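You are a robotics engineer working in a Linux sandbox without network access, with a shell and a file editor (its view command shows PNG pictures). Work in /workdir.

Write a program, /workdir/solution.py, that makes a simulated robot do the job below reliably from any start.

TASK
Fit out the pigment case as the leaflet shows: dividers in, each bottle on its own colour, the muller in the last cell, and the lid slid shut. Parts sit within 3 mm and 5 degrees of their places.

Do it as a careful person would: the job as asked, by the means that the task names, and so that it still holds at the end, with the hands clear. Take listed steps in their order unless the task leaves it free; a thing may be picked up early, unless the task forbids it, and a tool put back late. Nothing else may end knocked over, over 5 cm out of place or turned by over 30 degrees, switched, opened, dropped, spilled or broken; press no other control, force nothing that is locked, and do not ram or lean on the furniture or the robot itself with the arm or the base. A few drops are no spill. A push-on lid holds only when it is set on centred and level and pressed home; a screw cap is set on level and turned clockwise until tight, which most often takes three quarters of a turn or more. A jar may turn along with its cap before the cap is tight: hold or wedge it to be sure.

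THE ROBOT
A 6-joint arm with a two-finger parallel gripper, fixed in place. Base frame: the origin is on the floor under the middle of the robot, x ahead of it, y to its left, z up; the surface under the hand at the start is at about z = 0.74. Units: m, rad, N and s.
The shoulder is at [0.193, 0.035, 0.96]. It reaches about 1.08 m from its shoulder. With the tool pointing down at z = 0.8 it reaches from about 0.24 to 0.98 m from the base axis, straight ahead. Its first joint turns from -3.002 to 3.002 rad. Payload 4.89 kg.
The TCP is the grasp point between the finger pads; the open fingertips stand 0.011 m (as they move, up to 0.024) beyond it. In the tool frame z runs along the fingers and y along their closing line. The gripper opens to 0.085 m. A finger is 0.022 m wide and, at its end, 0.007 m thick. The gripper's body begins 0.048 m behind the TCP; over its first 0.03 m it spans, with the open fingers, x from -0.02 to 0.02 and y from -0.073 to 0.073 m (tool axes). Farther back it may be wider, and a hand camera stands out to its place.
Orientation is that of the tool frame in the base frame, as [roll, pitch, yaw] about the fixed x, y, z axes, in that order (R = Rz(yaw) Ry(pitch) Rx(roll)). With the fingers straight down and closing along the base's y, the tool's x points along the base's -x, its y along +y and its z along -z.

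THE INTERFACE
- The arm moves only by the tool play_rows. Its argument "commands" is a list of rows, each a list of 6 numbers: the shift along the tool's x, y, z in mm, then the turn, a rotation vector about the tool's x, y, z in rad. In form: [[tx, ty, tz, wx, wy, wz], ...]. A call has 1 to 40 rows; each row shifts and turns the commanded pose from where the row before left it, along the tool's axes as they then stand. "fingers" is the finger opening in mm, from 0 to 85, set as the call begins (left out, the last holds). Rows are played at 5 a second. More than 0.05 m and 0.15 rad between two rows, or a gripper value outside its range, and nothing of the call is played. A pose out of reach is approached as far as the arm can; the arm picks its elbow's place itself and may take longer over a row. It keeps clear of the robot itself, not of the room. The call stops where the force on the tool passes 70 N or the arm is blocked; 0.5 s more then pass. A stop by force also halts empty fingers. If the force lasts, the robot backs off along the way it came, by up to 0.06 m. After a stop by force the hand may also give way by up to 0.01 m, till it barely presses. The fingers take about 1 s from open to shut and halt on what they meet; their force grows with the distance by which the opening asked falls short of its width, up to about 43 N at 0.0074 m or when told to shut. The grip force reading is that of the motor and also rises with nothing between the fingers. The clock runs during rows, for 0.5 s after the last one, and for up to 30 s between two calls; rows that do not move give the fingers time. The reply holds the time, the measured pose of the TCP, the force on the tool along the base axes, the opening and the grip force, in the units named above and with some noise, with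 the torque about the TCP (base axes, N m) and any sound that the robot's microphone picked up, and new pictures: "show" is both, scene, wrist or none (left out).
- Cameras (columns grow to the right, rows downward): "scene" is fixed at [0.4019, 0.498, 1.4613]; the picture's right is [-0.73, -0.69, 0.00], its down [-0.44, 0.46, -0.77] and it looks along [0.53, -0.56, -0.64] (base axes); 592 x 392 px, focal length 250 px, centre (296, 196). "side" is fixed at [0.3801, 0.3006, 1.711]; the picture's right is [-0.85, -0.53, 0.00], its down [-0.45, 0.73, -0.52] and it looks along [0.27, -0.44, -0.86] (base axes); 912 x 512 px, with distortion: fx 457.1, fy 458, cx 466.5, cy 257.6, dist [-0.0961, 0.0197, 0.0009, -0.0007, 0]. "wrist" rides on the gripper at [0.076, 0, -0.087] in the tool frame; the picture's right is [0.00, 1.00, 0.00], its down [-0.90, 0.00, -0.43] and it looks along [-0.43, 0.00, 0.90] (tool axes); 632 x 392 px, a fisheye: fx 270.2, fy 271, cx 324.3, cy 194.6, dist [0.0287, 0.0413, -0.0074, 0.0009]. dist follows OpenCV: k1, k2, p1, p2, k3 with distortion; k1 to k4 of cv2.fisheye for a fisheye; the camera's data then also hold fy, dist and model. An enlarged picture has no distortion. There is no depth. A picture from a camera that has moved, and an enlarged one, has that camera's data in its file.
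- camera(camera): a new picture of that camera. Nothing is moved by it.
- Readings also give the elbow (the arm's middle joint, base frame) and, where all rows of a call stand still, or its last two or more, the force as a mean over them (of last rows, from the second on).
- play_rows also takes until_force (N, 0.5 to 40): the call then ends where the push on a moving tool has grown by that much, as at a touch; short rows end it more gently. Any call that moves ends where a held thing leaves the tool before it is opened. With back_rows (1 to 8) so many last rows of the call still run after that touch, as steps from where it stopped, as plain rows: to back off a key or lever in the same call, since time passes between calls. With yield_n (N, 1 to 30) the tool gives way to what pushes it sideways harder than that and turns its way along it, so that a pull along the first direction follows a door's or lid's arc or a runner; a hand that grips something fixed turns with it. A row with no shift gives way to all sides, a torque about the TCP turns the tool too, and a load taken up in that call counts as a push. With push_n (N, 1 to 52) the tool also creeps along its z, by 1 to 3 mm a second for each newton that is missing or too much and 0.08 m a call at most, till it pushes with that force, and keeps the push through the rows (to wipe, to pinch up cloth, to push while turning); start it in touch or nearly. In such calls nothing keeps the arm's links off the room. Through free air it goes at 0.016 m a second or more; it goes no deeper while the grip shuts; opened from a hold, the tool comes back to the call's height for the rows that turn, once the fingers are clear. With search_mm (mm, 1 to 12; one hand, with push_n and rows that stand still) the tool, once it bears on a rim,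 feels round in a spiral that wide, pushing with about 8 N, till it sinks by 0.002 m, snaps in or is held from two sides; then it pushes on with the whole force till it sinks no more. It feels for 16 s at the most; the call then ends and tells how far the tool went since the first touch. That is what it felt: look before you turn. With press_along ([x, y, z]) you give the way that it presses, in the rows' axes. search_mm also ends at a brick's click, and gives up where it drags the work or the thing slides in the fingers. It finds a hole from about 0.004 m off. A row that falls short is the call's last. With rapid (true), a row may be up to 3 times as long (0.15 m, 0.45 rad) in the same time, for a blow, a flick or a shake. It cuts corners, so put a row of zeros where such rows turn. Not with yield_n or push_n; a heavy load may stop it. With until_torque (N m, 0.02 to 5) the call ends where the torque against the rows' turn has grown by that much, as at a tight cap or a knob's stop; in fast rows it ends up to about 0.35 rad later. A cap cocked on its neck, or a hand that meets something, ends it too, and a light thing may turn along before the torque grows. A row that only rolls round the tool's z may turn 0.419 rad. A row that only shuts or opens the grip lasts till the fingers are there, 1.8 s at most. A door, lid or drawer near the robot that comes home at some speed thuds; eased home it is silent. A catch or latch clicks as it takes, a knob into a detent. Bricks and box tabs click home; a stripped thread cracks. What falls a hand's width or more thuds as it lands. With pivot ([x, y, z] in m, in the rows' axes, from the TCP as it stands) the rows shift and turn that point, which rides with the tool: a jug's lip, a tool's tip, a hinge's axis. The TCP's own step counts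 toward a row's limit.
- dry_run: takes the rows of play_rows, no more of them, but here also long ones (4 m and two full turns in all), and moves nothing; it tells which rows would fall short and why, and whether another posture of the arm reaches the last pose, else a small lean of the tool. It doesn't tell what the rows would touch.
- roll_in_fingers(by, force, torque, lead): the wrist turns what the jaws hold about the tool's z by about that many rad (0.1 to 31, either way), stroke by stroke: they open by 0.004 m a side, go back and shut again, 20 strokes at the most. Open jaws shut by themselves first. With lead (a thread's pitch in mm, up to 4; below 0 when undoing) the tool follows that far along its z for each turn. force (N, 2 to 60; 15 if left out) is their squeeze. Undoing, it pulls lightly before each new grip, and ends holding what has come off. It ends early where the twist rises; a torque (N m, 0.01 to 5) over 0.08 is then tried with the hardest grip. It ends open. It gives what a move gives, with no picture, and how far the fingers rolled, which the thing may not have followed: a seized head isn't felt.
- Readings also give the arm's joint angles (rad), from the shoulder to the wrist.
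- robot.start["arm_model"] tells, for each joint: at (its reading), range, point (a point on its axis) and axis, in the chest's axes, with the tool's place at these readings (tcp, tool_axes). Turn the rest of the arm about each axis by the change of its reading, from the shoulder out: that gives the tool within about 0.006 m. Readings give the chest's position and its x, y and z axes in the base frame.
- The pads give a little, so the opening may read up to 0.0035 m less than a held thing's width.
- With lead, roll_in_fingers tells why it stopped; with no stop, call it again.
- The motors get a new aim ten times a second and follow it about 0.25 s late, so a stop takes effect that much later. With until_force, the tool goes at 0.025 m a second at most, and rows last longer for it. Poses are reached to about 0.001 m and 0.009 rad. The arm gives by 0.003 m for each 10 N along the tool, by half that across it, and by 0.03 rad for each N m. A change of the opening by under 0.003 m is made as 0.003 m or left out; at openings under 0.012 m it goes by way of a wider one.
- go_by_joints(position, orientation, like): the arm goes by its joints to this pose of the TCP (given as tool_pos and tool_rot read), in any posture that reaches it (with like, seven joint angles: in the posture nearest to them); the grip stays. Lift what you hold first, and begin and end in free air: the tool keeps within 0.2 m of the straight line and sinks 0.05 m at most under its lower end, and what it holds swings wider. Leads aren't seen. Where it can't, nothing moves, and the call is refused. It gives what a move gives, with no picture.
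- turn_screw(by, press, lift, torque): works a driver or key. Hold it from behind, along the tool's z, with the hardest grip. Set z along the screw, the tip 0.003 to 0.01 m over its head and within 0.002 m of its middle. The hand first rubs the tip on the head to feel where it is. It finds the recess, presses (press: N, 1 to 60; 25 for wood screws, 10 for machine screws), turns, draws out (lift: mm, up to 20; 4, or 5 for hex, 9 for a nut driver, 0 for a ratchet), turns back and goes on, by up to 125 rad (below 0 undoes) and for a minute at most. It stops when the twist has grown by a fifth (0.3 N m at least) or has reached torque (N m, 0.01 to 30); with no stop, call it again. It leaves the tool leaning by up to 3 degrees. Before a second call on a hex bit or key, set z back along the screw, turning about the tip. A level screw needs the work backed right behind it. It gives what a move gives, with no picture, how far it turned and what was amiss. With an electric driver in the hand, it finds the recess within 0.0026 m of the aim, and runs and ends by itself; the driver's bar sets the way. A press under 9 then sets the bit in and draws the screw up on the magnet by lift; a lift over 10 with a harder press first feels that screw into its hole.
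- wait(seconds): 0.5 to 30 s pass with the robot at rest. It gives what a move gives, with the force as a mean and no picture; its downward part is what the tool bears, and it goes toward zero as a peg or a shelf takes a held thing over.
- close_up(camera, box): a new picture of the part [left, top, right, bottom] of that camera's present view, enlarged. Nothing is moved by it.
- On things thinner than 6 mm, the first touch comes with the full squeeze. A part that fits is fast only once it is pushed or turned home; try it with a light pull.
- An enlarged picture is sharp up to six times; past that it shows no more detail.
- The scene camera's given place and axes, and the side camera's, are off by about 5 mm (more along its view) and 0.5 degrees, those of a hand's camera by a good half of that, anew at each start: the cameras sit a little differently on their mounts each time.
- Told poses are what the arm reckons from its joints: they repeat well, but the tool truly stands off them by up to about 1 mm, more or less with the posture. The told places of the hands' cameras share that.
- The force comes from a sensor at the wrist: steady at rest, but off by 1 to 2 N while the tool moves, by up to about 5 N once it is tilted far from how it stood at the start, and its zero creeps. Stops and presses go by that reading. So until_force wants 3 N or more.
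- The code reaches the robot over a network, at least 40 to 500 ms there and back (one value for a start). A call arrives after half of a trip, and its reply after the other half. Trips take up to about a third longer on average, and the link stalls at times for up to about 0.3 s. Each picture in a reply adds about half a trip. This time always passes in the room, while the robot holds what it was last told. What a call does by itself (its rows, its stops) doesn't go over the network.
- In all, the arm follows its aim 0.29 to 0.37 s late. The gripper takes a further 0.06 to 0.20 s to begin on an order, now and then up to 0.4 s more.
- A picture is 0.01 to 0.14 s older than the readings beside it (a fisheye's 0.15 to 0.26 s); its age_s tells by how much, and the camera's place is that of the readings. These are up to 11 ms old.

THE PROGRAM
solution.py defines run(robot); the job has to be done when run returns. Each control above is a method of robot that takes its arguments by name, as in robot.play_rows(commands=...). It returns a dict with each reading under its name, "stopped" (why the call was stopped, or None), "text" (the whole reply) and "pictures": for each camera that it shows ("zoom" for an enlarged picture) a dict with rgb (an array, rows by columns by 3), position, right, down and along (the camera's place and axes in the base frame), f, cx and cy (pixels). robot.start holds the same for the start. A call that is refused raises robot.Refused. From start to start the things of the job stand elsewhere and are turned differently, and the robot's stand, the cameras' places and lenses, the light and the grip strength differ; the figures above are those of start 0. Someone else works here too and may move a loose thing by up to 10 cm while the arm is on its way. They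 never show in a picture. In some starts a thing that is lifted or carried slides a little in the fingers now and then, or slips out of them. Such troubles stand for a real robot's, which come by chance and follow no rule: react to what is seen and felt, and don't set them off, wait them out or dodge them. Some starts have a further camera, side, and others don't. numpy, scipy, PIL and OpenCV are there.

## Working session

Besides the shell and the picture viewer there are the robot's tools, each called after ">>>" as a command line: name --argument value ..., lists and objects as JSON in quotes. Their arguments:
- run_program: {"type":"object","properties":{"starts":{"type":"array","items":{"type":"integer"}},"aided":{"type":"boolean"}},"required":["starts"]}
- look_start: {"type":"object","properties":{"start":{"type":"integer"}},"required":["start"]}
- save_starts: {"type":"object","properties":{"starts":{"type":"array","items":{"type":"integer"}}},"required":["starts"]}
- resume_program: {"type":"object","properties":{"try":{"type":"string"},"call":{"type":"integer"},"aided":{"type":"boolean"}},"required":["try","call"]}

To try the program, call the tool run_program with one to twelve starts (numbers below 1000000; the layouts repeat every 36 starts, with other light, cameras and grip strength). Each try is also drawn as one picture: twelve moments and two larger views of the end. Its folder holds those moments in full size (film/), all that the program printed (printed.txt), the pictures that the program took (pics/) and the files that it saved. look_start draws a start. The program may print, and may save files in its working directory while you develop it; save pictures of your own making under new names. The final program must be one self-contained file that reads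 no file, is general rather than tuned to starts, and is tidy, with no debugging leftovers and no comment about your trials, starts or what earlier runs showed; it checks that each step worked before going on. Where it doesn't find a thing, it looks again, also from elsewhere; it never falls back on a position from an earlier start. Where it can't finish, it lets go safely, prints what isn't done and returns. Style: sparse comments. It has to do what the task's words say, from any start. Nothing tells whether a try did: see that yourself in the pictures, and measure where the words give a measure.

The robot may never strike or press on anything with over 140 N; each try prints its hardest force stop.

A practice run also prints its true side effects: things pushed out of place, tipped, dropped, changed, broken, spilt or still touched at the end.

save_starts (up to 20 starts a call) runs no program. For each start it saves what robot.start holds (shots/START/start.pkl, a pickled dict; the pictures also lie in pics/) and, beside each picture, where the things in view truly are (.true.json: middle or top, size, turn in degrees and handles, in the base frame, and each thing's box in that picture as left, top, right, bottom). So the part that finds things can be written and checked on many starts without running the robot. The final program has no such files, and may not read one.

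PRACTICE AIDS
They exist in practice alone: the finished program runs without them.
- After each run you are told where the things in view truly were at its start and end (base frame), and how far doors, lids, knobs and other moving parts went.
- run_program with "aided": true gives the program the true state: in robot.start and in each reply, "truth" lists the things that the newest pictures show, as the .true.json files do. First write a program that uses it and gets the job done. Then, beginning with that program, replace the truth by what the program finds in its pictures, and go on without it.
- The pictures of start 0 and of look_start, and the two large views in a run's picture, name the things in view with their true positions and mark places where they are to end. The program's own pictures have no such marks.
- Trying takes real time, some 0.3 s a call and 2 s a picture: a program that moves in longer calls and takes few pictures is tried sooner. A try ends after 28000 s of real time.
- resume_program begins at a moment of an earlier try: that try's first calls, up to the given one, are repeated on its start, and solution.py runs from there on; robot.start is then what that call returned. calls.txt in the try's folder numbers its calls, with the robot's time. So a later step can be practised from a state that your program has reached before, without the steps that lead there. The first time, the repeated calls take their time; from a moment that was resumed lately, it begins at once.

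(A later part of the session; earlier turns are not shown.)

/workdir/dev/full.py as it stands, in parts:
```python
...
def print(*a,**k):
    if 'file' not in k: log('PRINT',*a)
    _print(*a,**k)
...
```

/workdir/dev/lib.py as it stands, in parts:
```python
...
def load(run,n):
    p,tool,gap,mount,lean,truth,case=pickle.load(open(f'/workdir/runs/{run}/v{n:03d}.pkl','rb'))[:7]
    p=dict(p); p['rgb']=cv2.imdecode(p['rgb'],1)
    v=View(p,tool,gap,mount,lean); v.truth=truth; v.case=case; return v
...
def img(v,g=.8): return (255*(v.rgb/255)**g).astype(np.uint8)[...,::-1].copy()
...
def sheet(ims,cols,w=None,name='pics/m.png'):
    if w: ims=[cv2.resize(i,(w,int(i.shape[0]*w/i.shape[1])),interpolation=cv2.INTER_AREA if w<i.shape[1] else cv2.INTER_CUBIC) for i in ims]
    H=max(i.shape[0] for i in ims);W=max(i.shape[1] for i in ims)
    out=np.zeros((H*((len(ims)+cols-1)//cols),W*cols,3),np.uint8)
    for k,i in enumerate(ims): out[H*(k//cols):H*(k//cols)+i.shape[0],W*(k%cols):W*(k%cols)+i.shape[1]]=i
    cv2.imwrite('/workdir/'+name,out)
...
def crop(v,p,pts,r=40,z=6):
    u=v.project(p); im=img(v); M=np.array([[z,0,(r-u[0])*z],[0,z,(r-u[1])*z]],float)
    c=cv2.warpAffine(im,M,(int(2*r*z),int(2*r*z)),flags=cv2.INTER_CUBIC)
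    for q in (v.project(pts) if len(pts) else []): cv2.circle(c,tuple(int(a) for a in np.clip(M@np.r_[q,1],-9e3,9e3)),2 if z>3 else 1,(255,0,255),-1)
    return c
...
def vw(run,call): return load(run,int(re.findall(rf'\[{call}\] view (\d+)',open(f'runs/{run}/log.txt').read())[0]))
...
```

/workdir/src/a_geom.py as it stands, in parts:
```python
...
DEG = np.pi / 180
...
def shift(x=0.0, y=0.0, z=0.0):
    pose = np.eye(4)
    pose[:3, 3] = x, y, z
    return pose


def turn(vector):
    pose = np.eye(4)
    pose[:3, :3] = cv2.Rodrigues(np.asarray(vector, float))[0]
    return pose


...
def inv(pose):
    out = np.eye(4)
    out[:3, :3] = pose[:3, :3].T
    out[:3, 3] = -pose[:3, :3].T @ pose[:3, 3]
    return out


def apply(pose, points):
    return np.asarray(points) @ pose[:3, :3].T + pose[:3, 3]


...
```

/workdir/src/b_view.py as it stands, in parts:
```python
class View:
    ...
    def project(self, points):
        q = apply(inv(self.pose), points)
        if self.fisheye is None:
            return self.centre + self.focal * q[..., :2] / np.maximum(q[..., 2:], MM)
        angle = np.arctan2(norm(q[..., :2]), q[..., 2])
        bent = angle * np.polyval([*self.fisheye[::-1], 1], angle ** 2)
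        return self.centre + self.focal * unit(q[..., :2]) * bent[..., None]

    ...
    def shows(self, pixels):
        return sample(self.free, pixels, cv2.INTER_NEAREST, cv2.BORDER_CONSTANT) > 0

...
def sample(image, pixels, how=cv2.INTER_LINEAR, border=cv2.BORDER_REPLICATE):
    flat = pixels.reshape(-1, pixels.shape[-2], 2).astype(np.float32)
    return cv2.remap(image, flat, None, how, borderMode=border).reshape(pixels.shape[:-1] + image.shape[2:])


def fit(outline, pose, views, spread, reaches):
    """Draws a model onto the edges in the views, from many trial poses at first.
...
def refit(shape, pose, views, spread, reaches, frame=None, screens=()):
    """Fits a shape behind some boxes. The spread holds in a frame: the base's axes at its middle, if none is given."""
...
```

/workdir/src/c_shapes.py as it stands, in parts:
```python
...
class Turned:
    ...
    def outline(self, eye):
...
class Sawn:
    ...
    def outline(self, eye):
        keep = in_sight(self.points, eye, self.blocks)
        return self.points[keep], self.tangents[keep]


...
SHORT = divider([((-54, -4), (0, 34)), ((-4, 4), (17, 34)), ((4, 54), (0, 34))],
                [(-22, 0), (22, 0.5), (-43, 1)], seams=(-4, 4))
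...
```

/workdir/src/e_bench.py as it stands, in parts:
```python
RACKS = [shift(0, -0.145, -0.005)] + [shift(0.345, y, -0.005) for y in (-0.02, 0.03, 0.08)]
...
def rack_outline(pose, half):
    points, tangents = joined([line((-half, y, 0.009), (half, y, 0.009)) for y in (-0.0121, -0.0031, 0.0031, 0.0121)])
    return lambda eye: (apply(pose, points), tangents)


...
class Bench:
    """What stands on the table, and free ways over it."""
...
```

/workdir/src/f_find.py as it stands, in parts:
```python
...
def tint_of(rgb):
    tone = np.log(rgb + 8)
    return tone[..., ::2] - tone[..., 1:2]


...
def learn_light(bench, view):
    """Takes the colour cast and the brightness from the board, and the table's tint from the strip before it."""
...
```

```bash
cd /workdir && for s in 101 106 104; do echo == $s; awk '/PRINT short divider: stopped/{f=1} /ultramarine/{if(f)exit} f' runs/023_start$s/log.txt | grep -E "PLAN|SIGHT|PRINT|FIND|HELD|out of reach" | sed 's/short divider/sd/; s/case \[0. 0. 0.\]//' | cut -c1-200 | head -$([ $s = 101 ] && echo 4 || echo 48); done
```

```text
== 101
[156] PRINT sd: stopped in row 12: the held thing left the tool; the commanded pose is now the measured one
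[163] FIND sd at [  -2.5 -114.7   -4. ] tilt 94.2 ERR [-0.3  0.   1.6] ttilt 90 1.2s
[163] PRINT sd: no way to take it
[169] FIND sd at [  -2.5 -114.5   -4.7] tilt 94.5 ERR [-0.1 -0.   0.9] ttilt 90 1.2s
== 106
[142] PRINT sd: stopped in row 17: the held thing left the tool; the commanded pose is now the measured one
[149] FIND sd at [188.7  -1.4  -5.3] tilt 88.9 ERR [0.3 0.2 0.8] ttilt 90 1.3s
[149] PLAN sd w 0.034 cost 8 rel tilt 90 pick tilt 30 to [ -17. -145.   49.] 90 0.2s
[154] HELD sd [17.7 -0.5 37.3] true [17.1 -0.  38.2]
[159] SIGHT sd slid [-2.8  0.2  0.8 -1.8 31.3 -5.5]  [0.85, 0.9, 0.9, 0.97] true [17.9 -0.6 37.6] at [  -0.3 -143.9   74.5] tilt 89.8 ERR [0.8 0.3 1.6] ttilt 90
[165] SIGHT sd slid [ 0.4 -0.2 -0.2 -3.3 -1.8 -0.7]  [0.87, 0.87, 0.87, 0.9] true [17.9 -0.4 37.7] at [  -0.1 -145.3   67.4] tilt 90.3 ERR [0.4 0.1 1.5] ttilt 90
[171] SIGHT sd slid [-0.2 -0.1 -0.1 -5.6  0.7  3.2]  [0.88, 0.87, 0.88, 0.91] true [17.6 -0.5 37.4] at [  -0.3 -144.2   67.2] tilt 90.3 ERR [0.5 0.3 1.3] ttilt 90
[177] SIGHT sd slid [ 0.3 -0.1 -0.1 -2.8 -0.  -1. ]  [0.85, 0.87, 0.86, 0.93] true [17.4 -0.1 37.3] at [   0.  -143.3   66.7] tilt 90.2 ERR [ 0.3 -0.1  0.8] ttilt 90
[183] SIGHT sd slid [ 0.2 -0.  -0.2 -3.1 -5.3 -0.2]  [0.89, 0.89, 0.88, 0.9] true [17.1 -0.5 37.7] at [  -0.5 -145.9   66.7] tilt 90.2 ERR [-0.2  0.5  0.8] ttilt 90
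[189] SIGHT sd slid [ 0.1 -0.1  0.1 -1.9 -1.3 -1.1]  [0.87, 0.86, 0.86, 0.9] true [17.7 -0.3 37.5] at [  -0.2 -144.3   66.1] tilt 89.9 ERR [0.4 0.2 1.2] ttilt 90
[199] SIGHT sd slid [-1.7  0.1 -0.5 -2.5 34.8 -0.6]  [0.85, 0.88, 0.88, 0.97] true [17.8  0.6 36.4] at [  -0.5 -145.1   69.6] tilt 90.4 ERR [ 0.6 -0.6  1.7] ttilt 90
[205] SIGHT sd slid [ 0.1 -0.   0.4 -2.6 -0.8  3.8]  [0.85, 0.85, 0.85, 0.96] true [17.1 -0.3 36.2] at [  -0.5 -142.9   66.6] tilt 90.2 ERR [0.8 0.4 0.7] ttilt 90
[213] PRINT sd: it does not go in
[217] SIGHT sd slid [ 0.2 -0.3 -0.1 -0.6 -4.5 -0.2]  [0.85, 0.84, 0.85, 0.96] true [17.2 -0.  36.4] at [  -0.  -145.1   72.8] tilt 90.1 ERR [ 0.5 -0.   0.8] ttilt 90
[223] SIGHT sd slid [ 0.   0.1 -0.  -3.2 -9.5  5.1]  [0.84, 0.87, 0.87, 0.93] true [17.3  0.1 36.6] at [  -0.2 -145.    67.2] tilt 90.0 ERR [0.7 0.1 1.3] ttilt 90
[233] SIGHT sd slid [ 0.6 -0.1 -0.2 -1.5 -4.7  0.1]  [0.85, 0.85, 0.85, 0.92] true [17.2  0.4 36.6] at [  -0.8 -144.4   66.8] tilt 90.2 ERR [ 0.3 -0.3  0.9] ttilt 90
[239] SIGHT sd slid [-0.2 -0.2 -0.2 -3.  -2.1  4.5]  [0.83, 0.83, 0.82, 0.96] true [16.9 -0.1 36. ] at [  -0.3 -143.9   67.6] tilt 90.4 ERR [0.8 0.2 0.6] ttilt 90
[247] SIGHT sd slid [ 0.3 -0.1  0.1 -1.4 -6.7  0.7]  [0.83, 0.83, 0.83, 0.9] true [17.2  0.7 36.7] at [  -0.4 -145.3   66.9] tilt 90.2 ERR [ 0.4 -0.7  1. ] ttilt 90
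[253] SIGHT sd slid [ 0.2  0.3 -0.1 -4.9 -1.4  2.9]  [0.83, 0.85, 0.82, 0.95] true [16.9  0.5 36.8] at [  -1.2 -144.6   65.6] tilt 90.2 ERR [0.1 0.2 0.7] ttilt 90
[263] SIGHT sd slid [ 0.1  0.1 -0.2 -1.9 -0.1 -0.3]  [0.83, 0.83, 0.82, 0.95] true [17.4  0.7 36. ] at [  -0.1 -144.9   68.7] tilt 89.9 ERR [0.8 0.1 0.8] ttilt 90
[269] SIGHT sd slid [-0.3 -0.2 -0.1 -1.5 -0.3  1.4]  [0.83, 0.83, 0.83, 0.96] true [16.7  0.8 36.6] at [   0.1 -142.8   67.7] tilt 90.3 ERR [-0.1 -0.1  0.8] ttilt 90
[279]    . play_rows 13 {'until_force': 4} [0.525, -0.1653, 0.8283] F [0.0, 0.7, 0.4] T [-0.13, 0.02, -0.05] g 0.0341 25.6 ["out of reach, approached as far as the arm can: row 4 (row 4: the arm would
[281] PRINT Stopped: a move fell short.
== 104
[162] PRINT sd: stopped in row 18: the held thing left the tool; the commanded pose is now the measured one
[169] FIND sd at [261.2  18.    0.2] tilt 94.6 ERR [ 0.4  0.2 -1. ] ttilt 92 1.3s
[169] PLAN sd w 0.034 cost 8.5 rel tilt 90 pick tilt 37 to [  17. -145.   49.] 90 0.2s
[174] HELD sd [-21.   -0.4  14.8] true [-20.7   0.4  13.9]
[178] SIGHT sd slid [-0.1  0.4 -0.3 -2.9  0.1  2.9]  [0.8, 0.81, 0.81, 0.97] true [-19.3  -0.1  14. ] at [  -0.3 -145.7   73.5] tilt 90.0 ERR [1.2 0.1 1.3] ttilt 90
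[184] SIGHT sd slid [ 0.3  0.4 -0.3 -0.6  1.6  0.5]  [0.79, 0.8, 0.75, 0.76] true [-19.1  -0.4  13.9] at [  -0.  -144.9   67.4] tilt 90.0 ERR [1.  0.7 1.3] ttilt 90
[192] SIGHT sd slid [ 0.1  0.1  0.1 -0.9  3.6 -0.5]  [0.8, 0.8, 0.66, 0.75] true [-19.6  -0.7  14.6] at [  -0.5 -143.7   68.1] tilt 90.1 ERR [0.2 1.2 0.9] ttilt 90
[198] SIGHT sd slid [-0.5 -0.  -0.2 -0.7  1.2 -0.4]  [0.79, 0.81, 0.7, 0.76] true [-19.4  -0.1  14. ] at [   0.2 -145.    68.5] tilt 89.8 ERR [1.  0.5 1.3] ttilt 90
[204] SIGHT sd slid [ 0.2 -0.2  0.   0.2  3.4 -0.9]  [0.79, 0.8, 0.73, 0.88] true [-19.7  -0.6  14.9] at [  -0.2 -143.    67.4] tilt 90.1 ERR [-0.   0.9  1.3] ttilt 90
[210] SIGHT sd slid [-0.3 -0.1  0.  -4.2  2.   5.3]  [0.82, 0.81, 0.76, 0.97] true [-20.1  -0.9  14.6] at [   0.7 -143.8   66.1] tilt 89.6 ERR [0.2 1.  1. ] ttilt 89
[222] SIGHT sd slid [ 0.2  0.1  0.1 -0.8  4.2 -1.5]  [0.81, 0.8, 0.81, 0.76] true [-20.   -0.7  14.7] at [  -0.3 -144.7   68.9] tilt 90.2 ERR [0.3 1.  0.7] ttilt 90
[228] SIGHT sd slid [-0.3  0.  -0.2 -0.7  1.5 -0.6]  [0.8, 0.82, 0.71, 0.97] true [-20.7  -0.2  14.9] at [   0.2 -146.2   67.8] tilt 89.9 ERR [-0.2  0.5  0.6] ttilt 90
[232] PRINT sd: it does not go in
[236] SIGHT sd slid [-0.2 -0.1 -0.3  0.4  0.5 -0.7]  [0.79, 0.79, 0.79, 0.85] true [-20.3  -0.5  14.3] at [   0.  -144.6   73.2] tilt 90.2 ERR [0.3 0.7 1. ] ttilt 90
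[242] SIGHT sd slid [ 0.1 -0.2  0.1 -1.   4.9  0.3]  [0.82, 0.83, 0.69, 0.97] true [-20.   -0.3  14.6] at [   0.3 -143.6   67.3] tilt 90.1 ERR [0.4 0.4 1.1] ttilt 90
[252] SIGHT sd slid [-0.1  0.  -0.  -0.2  2.9 -0.2]  [0.77, 0.78, 0.66, 0.97] true [-20.   -0.4  14.2] at [   0.2 -144.2   68.2] tilt 90.0 ERR [0.8 0.5 1. ] ttilt 90
[260] SIGHT sd slid [-0.1  0.  -0.1  0.4  2.3  0.2]  [0.78, 0.79, 0.68, 0.97] true [-20.7  -0.4  14.9] at [   0.2 -145.3   68. ] tilt 89.8 ERR [-0.3  0.5  0.8] ttilt 90
[268] SIGHT sd slid [-0.3 -0.3 -0.2  1.8  1.7 -1.7]  [0.78, 0.8, 0.67, 0.97] true [-20.8  -0.9  14.9] at [  -0.  -143.3   68.2] tilt 90.2 ERR [-0.3  0.7  1. ] ttilt 90
[278] SIGHT sd slid [ 0.2  0.3  0.2 -1.9  7.1 -0.4]  [0.81, 0.83, 0.83, 0.97] true [-20.2  -0.5  14.3] at [   0.1 -143.3   66.1] tilt 89.9 ERR [0.7 0.7 0.9] ttilt 90
[284] SIGHT sd slid [-0.5  0.   0.1 -0.7  4.5 -1. ]  [0.8, 0.82, 0.82, 0.97] true [-20.6  -0.7  15.5] at [  -0.2 -144.2   69.6] tilt 89.9 ERR [-0.3  0.9  1.4] ttilt 90
[290] SIGHT sd slid [-0.1 -0.2 -0.1  0.5  2.7 -1.1]  [0.81, 0.81, 0.67, 0.97] true [-21.1  -0.9  15.2] at [  -0.3 -146.3   68. ] tilt 90.0 ERR [-0.3  1.   0.8] ttilt 90
[304] FIND sd at [  10.9 -204.5   -4. ] tilt 93.4 ERR [-1.5  1.   0.8] ttilt 90 1.2s
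[304] PLAN sd w 0.034 cost 8 rel tilt 90 pick tilt 31 to [  17. -145.   49.] 90 0.1s
[309] HELD sd [11.1 -0.3 42.6] true [10.6 -0.8 43.6]
[313] SIGHT sd slid [ -0.5   0.7   0.4  -0.7 -20.5  -7.7]  [0.82, 0.83, 0.82, 0.94] true [10.5 -0.5 44.1] at [  -0.1 -143.9   73.3] tilt 90.2 ERR [0.  0.9 1.2] ttilt 90
[323] SIGHT sd slid [-0.2 -0.3 -0.1 -3.   5.5  1.2]  [0.86, 0.85, 0.85, 0.97] true [10.1 -0.2 44.4] at [   0.3 -144.6   67.4] tilt 89.8 ERR [-0.7  0.4  1.2] ttilt 90
[334] FIND sd None 1.1s
[339] PRINT sd: stopped in row 8: the held thing left the tool; the commanded pose is now the measured one
[347] FIND sd at [   3.6 -122.3    5.1] tilt 83.0 ERR [0.7 1.1 0.9] ttilt 83 1.0s
[347] PLAN sd w 0.034 cost 9 rel tilt 90 pick tilt 22 to [ -17. -145.   49.] 90 0.1s
[352] HELD sd [35.4  0.4 47.4] true [34.9  0.7 48.9]
[357] SIGHT sd slid [-0.1 -0.1 -0.1 -4.9  5.6  9.2]  [0.86, 0.87, 0.87, 0.97] true [36.3 -0.1 48.2] at [  -0.2 -145.6   73.3] tilt 90.5 ERR [-0.6  0.9  1.2] ttilt 91
[365] SIGHT sd slid [-2.   0.1  1.7 -1.9 27.2  1.9]  [0.85, 0.88, 0.87, 0.97] true [36.5  0.6 47.8] at [   0.2 -144.1   67.6] tilt 90.2 ERR [0.8 0.5 1.5] ttilt 90
[371] SIGHT sd slid [-0.1 -0.1 -0.1 -0.5 12.8  1.4]  [0.88, 0.87, 0.87, 0.97] true [36.9 -0.1 47.8] at [   0.6 -145.7   66.8] tilt 89.9 ERR [0.2 1.1 1.6] ttilt 90
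[377] SIGHT sd slid [-0.5  0.2 -0.4 -0.5  8.4  0.2]  [0.88, 0.88, 0.88, 0.92] true [37.6  0.6 47.4] at [   0.1 -144.6   67.7] tilt 89.8 ERR [0.4 0.6 2.5] ttilt 90
[383] SIGHT sd slid [-0.1 -0.3  0.1  0.8  6.5  0.9]  [0.87, 0.87, 0.87, 0.96] true [37.3  0.5 47. ] at [  -0.6 -145.6   67.1] tilt 90.3 ERR [0.3 0.3 1.9] ttilt 90
[391] SIGHT sd slid [-0.1  0.1 -0.2 -0.7  8.7 -0.5]  [0.87, 0.85, 0.86, 0.97] true [37.2  0.2 46.6] at [  -0.  -145.9   65.8] tilt 89.9 ERR [0.1 0.8 1.6] ttilt 90
[399] SIGHT sd slid [-0.2 -0.4  0.   0.8 -0.6  0.6]  [0.89, 0.88, 0.87, 0.97] true [37.3  0.5 46.4] at [   0.6 -144.5   69. ] tilt 90.1 ERR [0.4 0.1 1.9] ttilt 90
[405] SIGHT sd slid [-0.3  0.2 -0.1 -2.   4.7  0.2]  [0.87, 0.85, 0.84, 0.92] true [37.6  0.1 47.2] at [  -0.1 -144.3   67.8] tilt 90.2 ERR [-0.3  0.8  2.6] ttilt 90
[417] FIND sd at [  -0.7 -145.7   12. ] tilt 0.0 ERR [  6.2   1.4 -36.2] ttilt 90 0.7s
[417] PLAN sd w 0.005 cost 0.0 rel tilt 0 pick tilt 0 to [53.  0.  0.] 0 0.5s
[423] PRINT sd: the grip missed
[429] FIND sd at [   0.1 -145.9   41. ] tilt 90.3 ERR [ 3.   0.6 -7.2] ttilt 90 0.7s
[429] PLAN sd w 0.005 cost 4.5 rel tilt 45 pick tilt 46 to [   0. -145.   -5.] 0 0.3s
[434] HELD sd [12.2  0.  42.9] true [ 8.3  0.  36.6]
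[439] SIGHT sd slid [ -3.9  -0.8  -7.3  -2.1 -20.4  -1.7]  [0.71, 0.75, 0.86, 0.9] true [ 6.3  0.5 37. ] at [   8.8 -145.2   37.8] tilt 1.2 ERR [-1.2 -0.1  1.6] ttilt 0
[451] FIND sd at [  -0.1 -145.6   11.9] tilt 0.0 ERR [-0.7  0.8  0.7] ttilt 0 0.8s
[451] PLAN sd w 0.005 cost 0.0 rel tilt 0 pick tilt 0 to [53.  0.  0.] 0 0.6s
```

```bash
cd /workdir && awk -F'[][]' '($2>=156 && $2<=196)' runs/023_start106/log.txt | grep -E "play_rows" | cut -c1-150; python3 - <<'E'
exec(open('dev/lib.py').read())
ims=[]
for run,c in (('023_start106',158),('023_start106',159),('023_start104',413),('023_start104',415),('023_start104',417),('023_start101',159)):
    try: ims.append(cv2.resize(img(vw(run,c)),(420,420),interpolation=cv2.INTER_AREA))
    except IndexError: print('no',run,c)
sheet(ims,3)
E
```

```text
[156]    . play_rows 40 {} [0.6312, -0.1194, 0.894] F [0.27, 0.98, 0.39] T [-0.17, 0.06, -0.12] g 0.0341 25.2 
[157]    . play_rows 5 {} [0.6312, -0.1193, 0.8672] F [0.32, 1.02, 0.26] T [-0.15, 0.01, -0.11] g 0.0341 26.2 
[160]    . play_rows 3 {} [0.6295, -0.1197, 0.8598] F [0.17, 1.06, 0.61] T [-0.18, 0.03, -0.14] g 0.0341 26.3 
[161]    . play_rows 8 {'until_force': 4} [0.6294, -0.1196, 0.852] F [0.2, 1.0, 0.5] T [-0.17, -0.01, -0.11] g 0.0341 25.5 ['stopped in row 4: the for
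[162]    . play_rows 9 {'until_force': 10} [0.6288, -0.1192, 0.8517] F [0.4, 0.8, 1.4] T [-0.16, 0.0, -0.13] g 0.0341 25.9 ['stopped in row 3: the for
[163]    . play_rows 3 {} [0.6291, -0.1195, 0.8595] F [0.2, 1.05, 0.11] T [-0.15, -0.04, -0.1] g 0.0341 25.5 
[166]    . play_rows 3 {} [0.6297, -0.1186, 0.8602] F [0.25, 1.04, -0.01] T [-0.17, -0.01, -0.12] g 0.0341 25.3 
[167]    . play_rows 8 {'until_force': 4} [0.63, -0.1186, 0.8521] F [-0.1, 0.9, 0.7] T [-0.14, 0.0, -0.1] g 0.0341 26.0 ['stopped in row 4: the force 
[168]    . play_rows 9 {'until_force': 10} [0.6295, -0.1186, 0.852] F [-0.2, 1.0, 1.3] T [-0.12, 0.01, -0.08] g 0.0341 25.9 ['stopped in row 3: the fo
[169]    . play_rows 3 {} [0.6304, -0.1193, 0.8592] F [0.2, 1.26, -0.2] T [-0.17, -0.03, -0.14] g 0.0341 25.5 
[172]    . play_rows 3 {} [0.6304, -0.1193, 0.859] F [0.12, 1.4, 0.07] T [-0.2, -0.04, -0.18] g 0.0341 25.4 
[173]    . play_rows 8 {'until_force': 4} [0.6305, -0.1194, 0.8519] F [0.4, 0.9, 0.6] T [-0.17, 0.01, -0.11] g 0.0341 25.4 ['stopped in row 4: the for
[174]    . play_rows 9 {'until_force': 10} [0.6303, -0.1193, 0.8518] F [-0.1, 1.0, 1.7] T [-0.18, -0.04, -0.1] g 0.0341 25.7 ['stopped in row 3: the f
[175]    . play_rows 3 {} [0.6312, -0.1196, 0.8588] F [0.33, 1.15, -0.11] T [-0.18, -0.01, -0.16] g 0.0341 25.4 
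[178]    . play_rows 3 {} [0.6294, -0.1186, 0.8598] F [0.13, 1.08, 0.02] T [-0.16, -0.03, -0.12] g 0.0341 25.8 
[179]    . play_rows 8 {'until_force': 4} [0.6293, -0.1186, 0.8519] F [-0.3, 1.2, 1.3] T [-0.14, 0.03, -0.12] g 0.0341 25.6 ['stopped in row 4: the fo
[180]    . play_rows 9 {'until_force': 10} [0.6291, -0.1189, 0.8518] F [-0.1, 0.9, 1.2] T [-0.16, 0.02, -0.11] g 0.0341 26.1 ['stopped in row 3: the f
[181]    . play_rows 3 {} [0.6289, -0.1189, 0.8589] F [0.15, 1.13, 0.01] T [-0.17, 0.0, -0.13] g 0.0341 26.2 
[184]    . play_rows 3 {} [0.6299, -0.1192, 0.859] F [0.17, 1.13, -0.04] T [-0.17, -0.01, -0.12] g 0.0341 25.4 
[185]    . play_rows 8 {'until_force': 4} [0.63, -0.1193, 0.8521] F [0.2, 1.2, 0.6] T [-0.18, -0.04, -0.11] g 0.0341 25.8 ['stopped in row 4: the forc
[186]    . play_rows 10 {'until_force': 10} [0.6295, -0.1192, 0.852] F [0.3, 1.0, 1.0] T [-0.17, -0.03, -0.09] g 0.0341 25.5 ['stopped in row 3: the f
[187]    . play_rows 3 {} [0.6305, -0.1188, 0.8584] F [0.39, 0.96, -0.14] T [-0.15, -0.02, -0.1] g 0.0341 25.8 
[190]    . play_rows 3 {} [0.6304, -0.1188, 0.8605] F [0.09, 0.99, -0.18] T [-0.17, -0.03, -0.13] g 0.0341 25.6 
[191]    . play_rows 3 {} [0.6299, -0.1189, 0.8646] F [0.27, 0.8, 0.06] T [-0.16, 0.0, -0.12] g 0.0341 25.7 
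[192]    . play_rows 3 {} [0.6296, -0.1192, 0.8611] F [0.25, 0.99, 0.38] T [-0.17, 0.02, -0.09] g 0.0341 26.3 
[193]    . play_rows 3 {} [0.6298, -0.1191, 0.8641] F [0.14, 0.89, -0.02] T [-0.16, -0.02, -0.14] g 0.0341 25.9 
[194]    . play_rows 3 {} [0.63, -0.1189, 0.8616] F [0.19, 0.89, 0.3] T [-0.14, 0.05, -0.09] g 0.0341 25.6 
[195]    . play_rows 8 {'until_force': 4} [0.6297, -0.1185, 0.852] F [0.0, 0.9, 1.1] T [-0.16, 0.0, -0.11] g 0.0341 25.9 ['stopped in row 4: the force
[196]    . play_rows 9 {'until_force': 10} [0.6302, -0.1189, 0.8518] F [0.1, 1.3, 0.8] T [-0.19, 0.06, -0.15] g 0.0341 25.5 ['stopped in row 4: the fo
```

View /workdir/pics/m.png

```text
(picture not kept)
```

```bash
cd /workdir && cat > dev/t10.py <<'E'
exec(open('dev/lib.py').read())
ims=[]
for run,cs,sx in (('023_start106',(164,170,176,182,204),-1),('023_start104',(183,191,197,203,322,404),1)):
  for c in cs:
    v,v2=vw(run,c),vw(run,c+1); K=v.case
    best=[]
    for side in (-1,1):
        P=K@RACKS[0]@shift(z=.054+.018)@turn(Y*side*90*DEG)@shift(z=-.017)
        best.append(refit(SHORT,P,[v,v2],[.002,.002,.002,.03,.01,.01],(5,3,1.5,1,.7))[::-1])
    e,P=max(best,key=first)
    C,e2=fit(rack_outline(RACKS[0],.07),K,[v],[0.002, 0.002, 0.0005, 0.001, 0.001, 0.005], (4, 2, 1.2, 1))
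    sk=apply(inv(K)@P,SHORT.skin); foot=sk[sk[:,2]<sk[:,2].min()+.002].mean(0)
    print(run,c,round(e,2),round(e2,2),'foot',foot*1000,'rack',apply(inv(K)@C,[0,-.145,.004])*1000,'eye',apply(inv(K),v.eye)*1000,'yaw',np.degrees(np.arcsin((inv(C)@P)[0,1])).round(1))
    if c==cs[0]:
        pts=np.r_[apply(C,rack_outline(RACKS[0],.07)(None)[0]),apply(P,SHORT.outline(apply(inv(P),v.eye))[0])]
        ims.append(crop(v,apply(K,[0,-.145,.008]),pts,r=70,z=4))
sheet(ims,2)
E
python3 dev/t10.py
```

```text
023_start106 164 0.87 0.9 foot [  -0.41 -145.07   13.33] rack [  -0.39 -144.7     4.76] eye [  -2.98 -277.2    74.43] yaw -0.4
023_start106 170 0.88 0.92 foot [  -0.61 -144.56   13.24] rack [  -0.33 -144.56    4.62] eye [  -2.99 -275.89   74.89] yaw -0.4
023_start106 176 0.87 0.93 foot [  -0.21 -143.58   13.16] rack [  -0.34 -144.79    4.57] eye [  -2.7  -275.11   73.43] yaw -0.3
023_start106 182 0.89 0.97 foot [  -0.73 -145.7    12.67] rack [  -0.27 -144.91    4.88] eye [  -4.16 -277.39   74.4 ] yaw -0.3
023_start106 204 0.84 0.96 foot [  -0.67 -142.73   12.58] rack [  -0.31 -144.73    4.59] eye [  -5.41 -274.04   69.37] yaw -0.1
023_start104 183 0.79 0.76 foot [  -0.08 -145.6    13.46] rack [  -0.01 -143.54    5.19] eye [   1.01 -285.51   34.69] yaw -0.1
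023_start104 191 0.81 0.75 foot [  -0.41 -143.88   14.12] rack [   0.06 -144.03    5.02] eye [   1.12 -283.71   34.57] yaw -0.0
023_start104 197 0.8 0.76 foot [   0.01 -145.05   14.49] rack [  -0.04 -143.56    5.28] eye [   1.93 -285.01   34.87] yaw -0.1
023_start104 203 0.79 0.88 foot [  -0.15 -143.36   13.43] rack [   0.05 -143.91    5.13] eye [   0.9  -283.11   33.77] yaw -0.1
023_start104 322 0.86 0.92 foot [   0.12 -144.34   13.41] rack [   0.18 -144.81    4.49] eye [   0.9  -286.28  116.87] yaw -0.1
023_start104 404 0.88 0.94 foot [  -0.23 -144.76   13.75] rack [   0.1  -144.83    4.7 ] eye [   0.99 -285.54   90.13] yaw -0.1
```

View /workdir/pics/m.png

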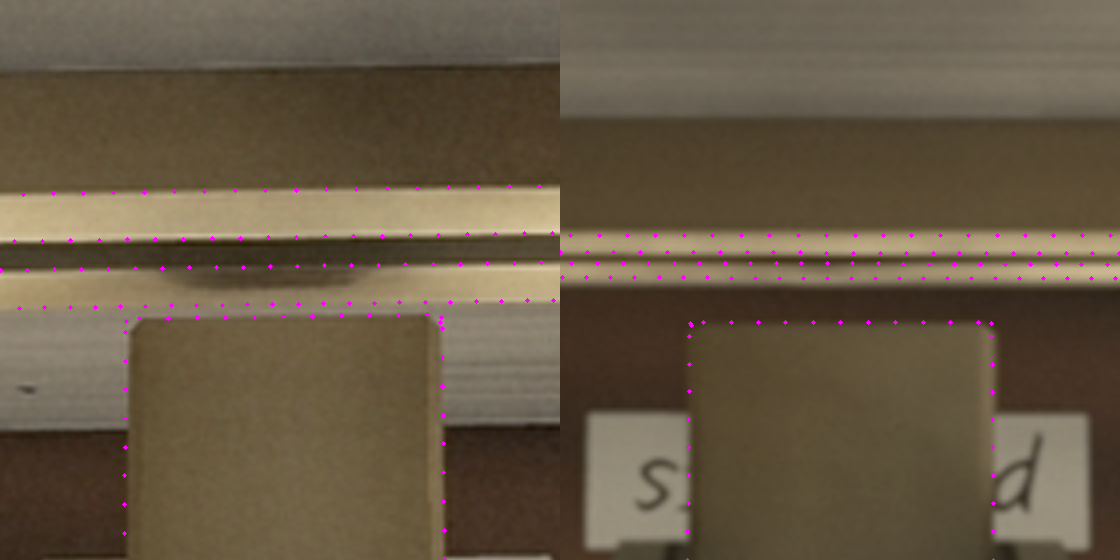

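```bash
cd /workdir && awk '/PLAN muller/{f=1} f' runs/023_start105/log.txt | grep -E "PLAN|HELD|SIGHT|PRINT|until_force': 4|FIND" | cut -c1-190 | sed -n '1,6p;18,26p'; python3 - <<'E'
exec(open('dev/lib.py').read())
for run in ['020_start38','019_start36','019_start61','023_start104','023_start106','023_start100','023_start101']:
    for k in range(9,20):
        v0=load(run,k)
        if v0.fisheye is not None: break
    K=v0.case; b=Bench(None,K); learn_light(b,v0)
    res={'face':[], 'wall':[]}
    for j in range(k,k+30):
        v=load(run,j)
        def tone(pts):
            px=v.project(apply(K,pts)); s=v.shows(px)
            return [np.r_[np.median(tint_of(sample(v.rgb,px)[s]),0)-b.cast]] if s.sum()>6 else []
        xs=np.linspace(-.09,.09,12); e=apply(inv(K),v.eye)
        if abs(e[1]+.145)>.05: res['face']+=tone(np.c_[xs,0*xs-.145,0*xs+.018])
        if e[1]<-.12: res['wall']+=tone(np.c_[xs,0*xs-.0615,0*xs+.012])
    print(run,{k:np.percentile(x,[0,50,100],axis=0).T.ravel() for k,x in res.items() if x})
E
```

```text
[296] PLAN muller w 0.022 cost 1.9 rel tilt 16 pick tilt 11 to [ 79.5 -26.5   0. ] 0 1.5s
[301] HELD muller [-0.9  1.  40. ] true [ 0.4  0.5 40.7]
[304] SIGHT muller slid [  3.5  -0.6  -3.1   2.7 -26.9  -0.1] case [-0.   0.5  0.4] [0.65, 0.67, 0.77, 0.92] true [-0.2  0.9 40.4] at [ 80.9 -27.9 111.3] tilt 1.7 ERR [-0.1 -0.9  3.9] ttilt 
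[306]    . play_rows 11 {'until_force': 4} [0.7823, -0.1908, 0.8254] F [-0.4, 0.8, 0.4] T [-0.1, -0.12, 0.06] g 0.0224 39.1 ['stopped in row 9: the force on the tool ']
[308] SIGHT muller slid [-0.  -0.2  0.   1.9 -0.6  0.2] case [ 0.   0.1 -1.7] [0.7, 0.71, 0.75, 0.88] true [-0.5  0.7 40.4] at [ 79.1 -26.9 101.3] tilt 0.2 ERR [-0.1 -1.1  3.9] ttilt 1
[310]    . play_rows 11 {'until_force': 4} [0.7822, -0.1907, 0.8253] F [-0.1, 0.5, 0.6] T [-0.1, -0.05, 0.03] g 0.0224 39.1 ['stopped in row 9: the force on the tool ']
[338]    . play_rows 11 {'until_force': 4} [0.7811, -0.1886, 0.8246] F [-0.8, 0.1, 0.4] T [-0.04, -0.09, 0.03] g 0.0224 38.4 ['stopped in row 9: the force on the tool ']
[339] PRINT muller: it does not go in
[342] SIGHT muller slid [ -0.6  -0.2  -0.3  -1.8 -12.2  -0.8] case [0. 0. 0.] [0.81, 0.84, 0.83] true [-0.8  0.4 39.8] at [ -60.  -249.1   29.7] tilt 0.8 ERR [ 0.6 -0.6  2.3] ttilt 0
[344]    . play_rows 8 {'until_force': 4} [0.5634, -0.0615, 0.8042] F [0.2, 0.2, 0.9] T [-0.07, -0.13, 0.02] g 0.0224 39.0 ['stopped in row 5: the force on the tool ']
[352] FIND muller at [ -59.7 -249.8    6. ] tilt 0.0 ERR [ 0.8 -0.9  0.7] ttilt 0 1.2s
[352] PLAN muller w 0.022 cost 1.9 rel tilt 16 pick tilt 16 to [ 79.5 -26.5   0. ] 0 1.4s
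[357] HELD muller [ 0.2  0.1 41.1] true [ 1.3 -0.1 41.4]
[360] SIGHT muller slid [-0.   0.1  0.   1.4  4.  -0.5] case [ 0.  -0.1  0.3] [0.87, 0.87, 0.86, 0.96] true [ 0.1 -0.7 42.1] at [ 80.2 -26.8 108.3] tilt 0.2 ERR [ 0.9 -0.3  0.9] ttilt 0
[366]    . play_rows 11 {'until_force': 4} [0.7804, -0.1925, 0.8264] F [-0.4, 0.1, 0.6] T [-0.07, -0.08, 0.04] g 0.022 39.2 ['stopped in row 9: the force on the tool ']
020_start38 {'face': array([ 0.09,  0.16,  0.17, -0.4 , -0.34, -0.24]), 'wall': array([ 0.21,  0.29,  0.34, -0.32, -0.28, -0.26])}
019_start36 {'face': array([ 0.1 ,  0.18,  0.19, -0.45, -0.38, -0.24]), 'wall': array([ 0.27,  0.31,  0.32, -0.36, -0.35, -0.28])}
019_start61 {'face': array([ 0.1 ,  0.15,  0.17, -0.39, -0.35, -0.27]), 'wall': array([ 0.29,  0.3 ,  0.31, -0.36, -0.34, -0.28])}
023_start104 {'face': array([ 0.14,  0.15,  0.15, -0.35, -0.35, -0.33]), 'wall': array([ 0.2 ,  0.27,  0.33, -0.32, -0.29, -0.25])}
023_start106 {'face': array([ 0.14,  0.15,  0.16, -0.38, -0.37, -0.34]), 'wall': array([ 0.27,  0.27,  0.27, -0.31, -0.31, -0.31])}
023_start100 {'face': array([ 0.15,  0.15,  0.16, -0.38, -0.35, -0.34]), 'wall': array([ 0.25,  0.25,  0.26, -0.3 , -0.3 , -0.3 ])}
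023_start101 {'face': array([ 0.15,  0.16,  0.16, -0.39, -0.38, -0.35]), 'wall': array([ 0.26,  0.26,  0.26, -0.32, -0.31, -0.29])}
```

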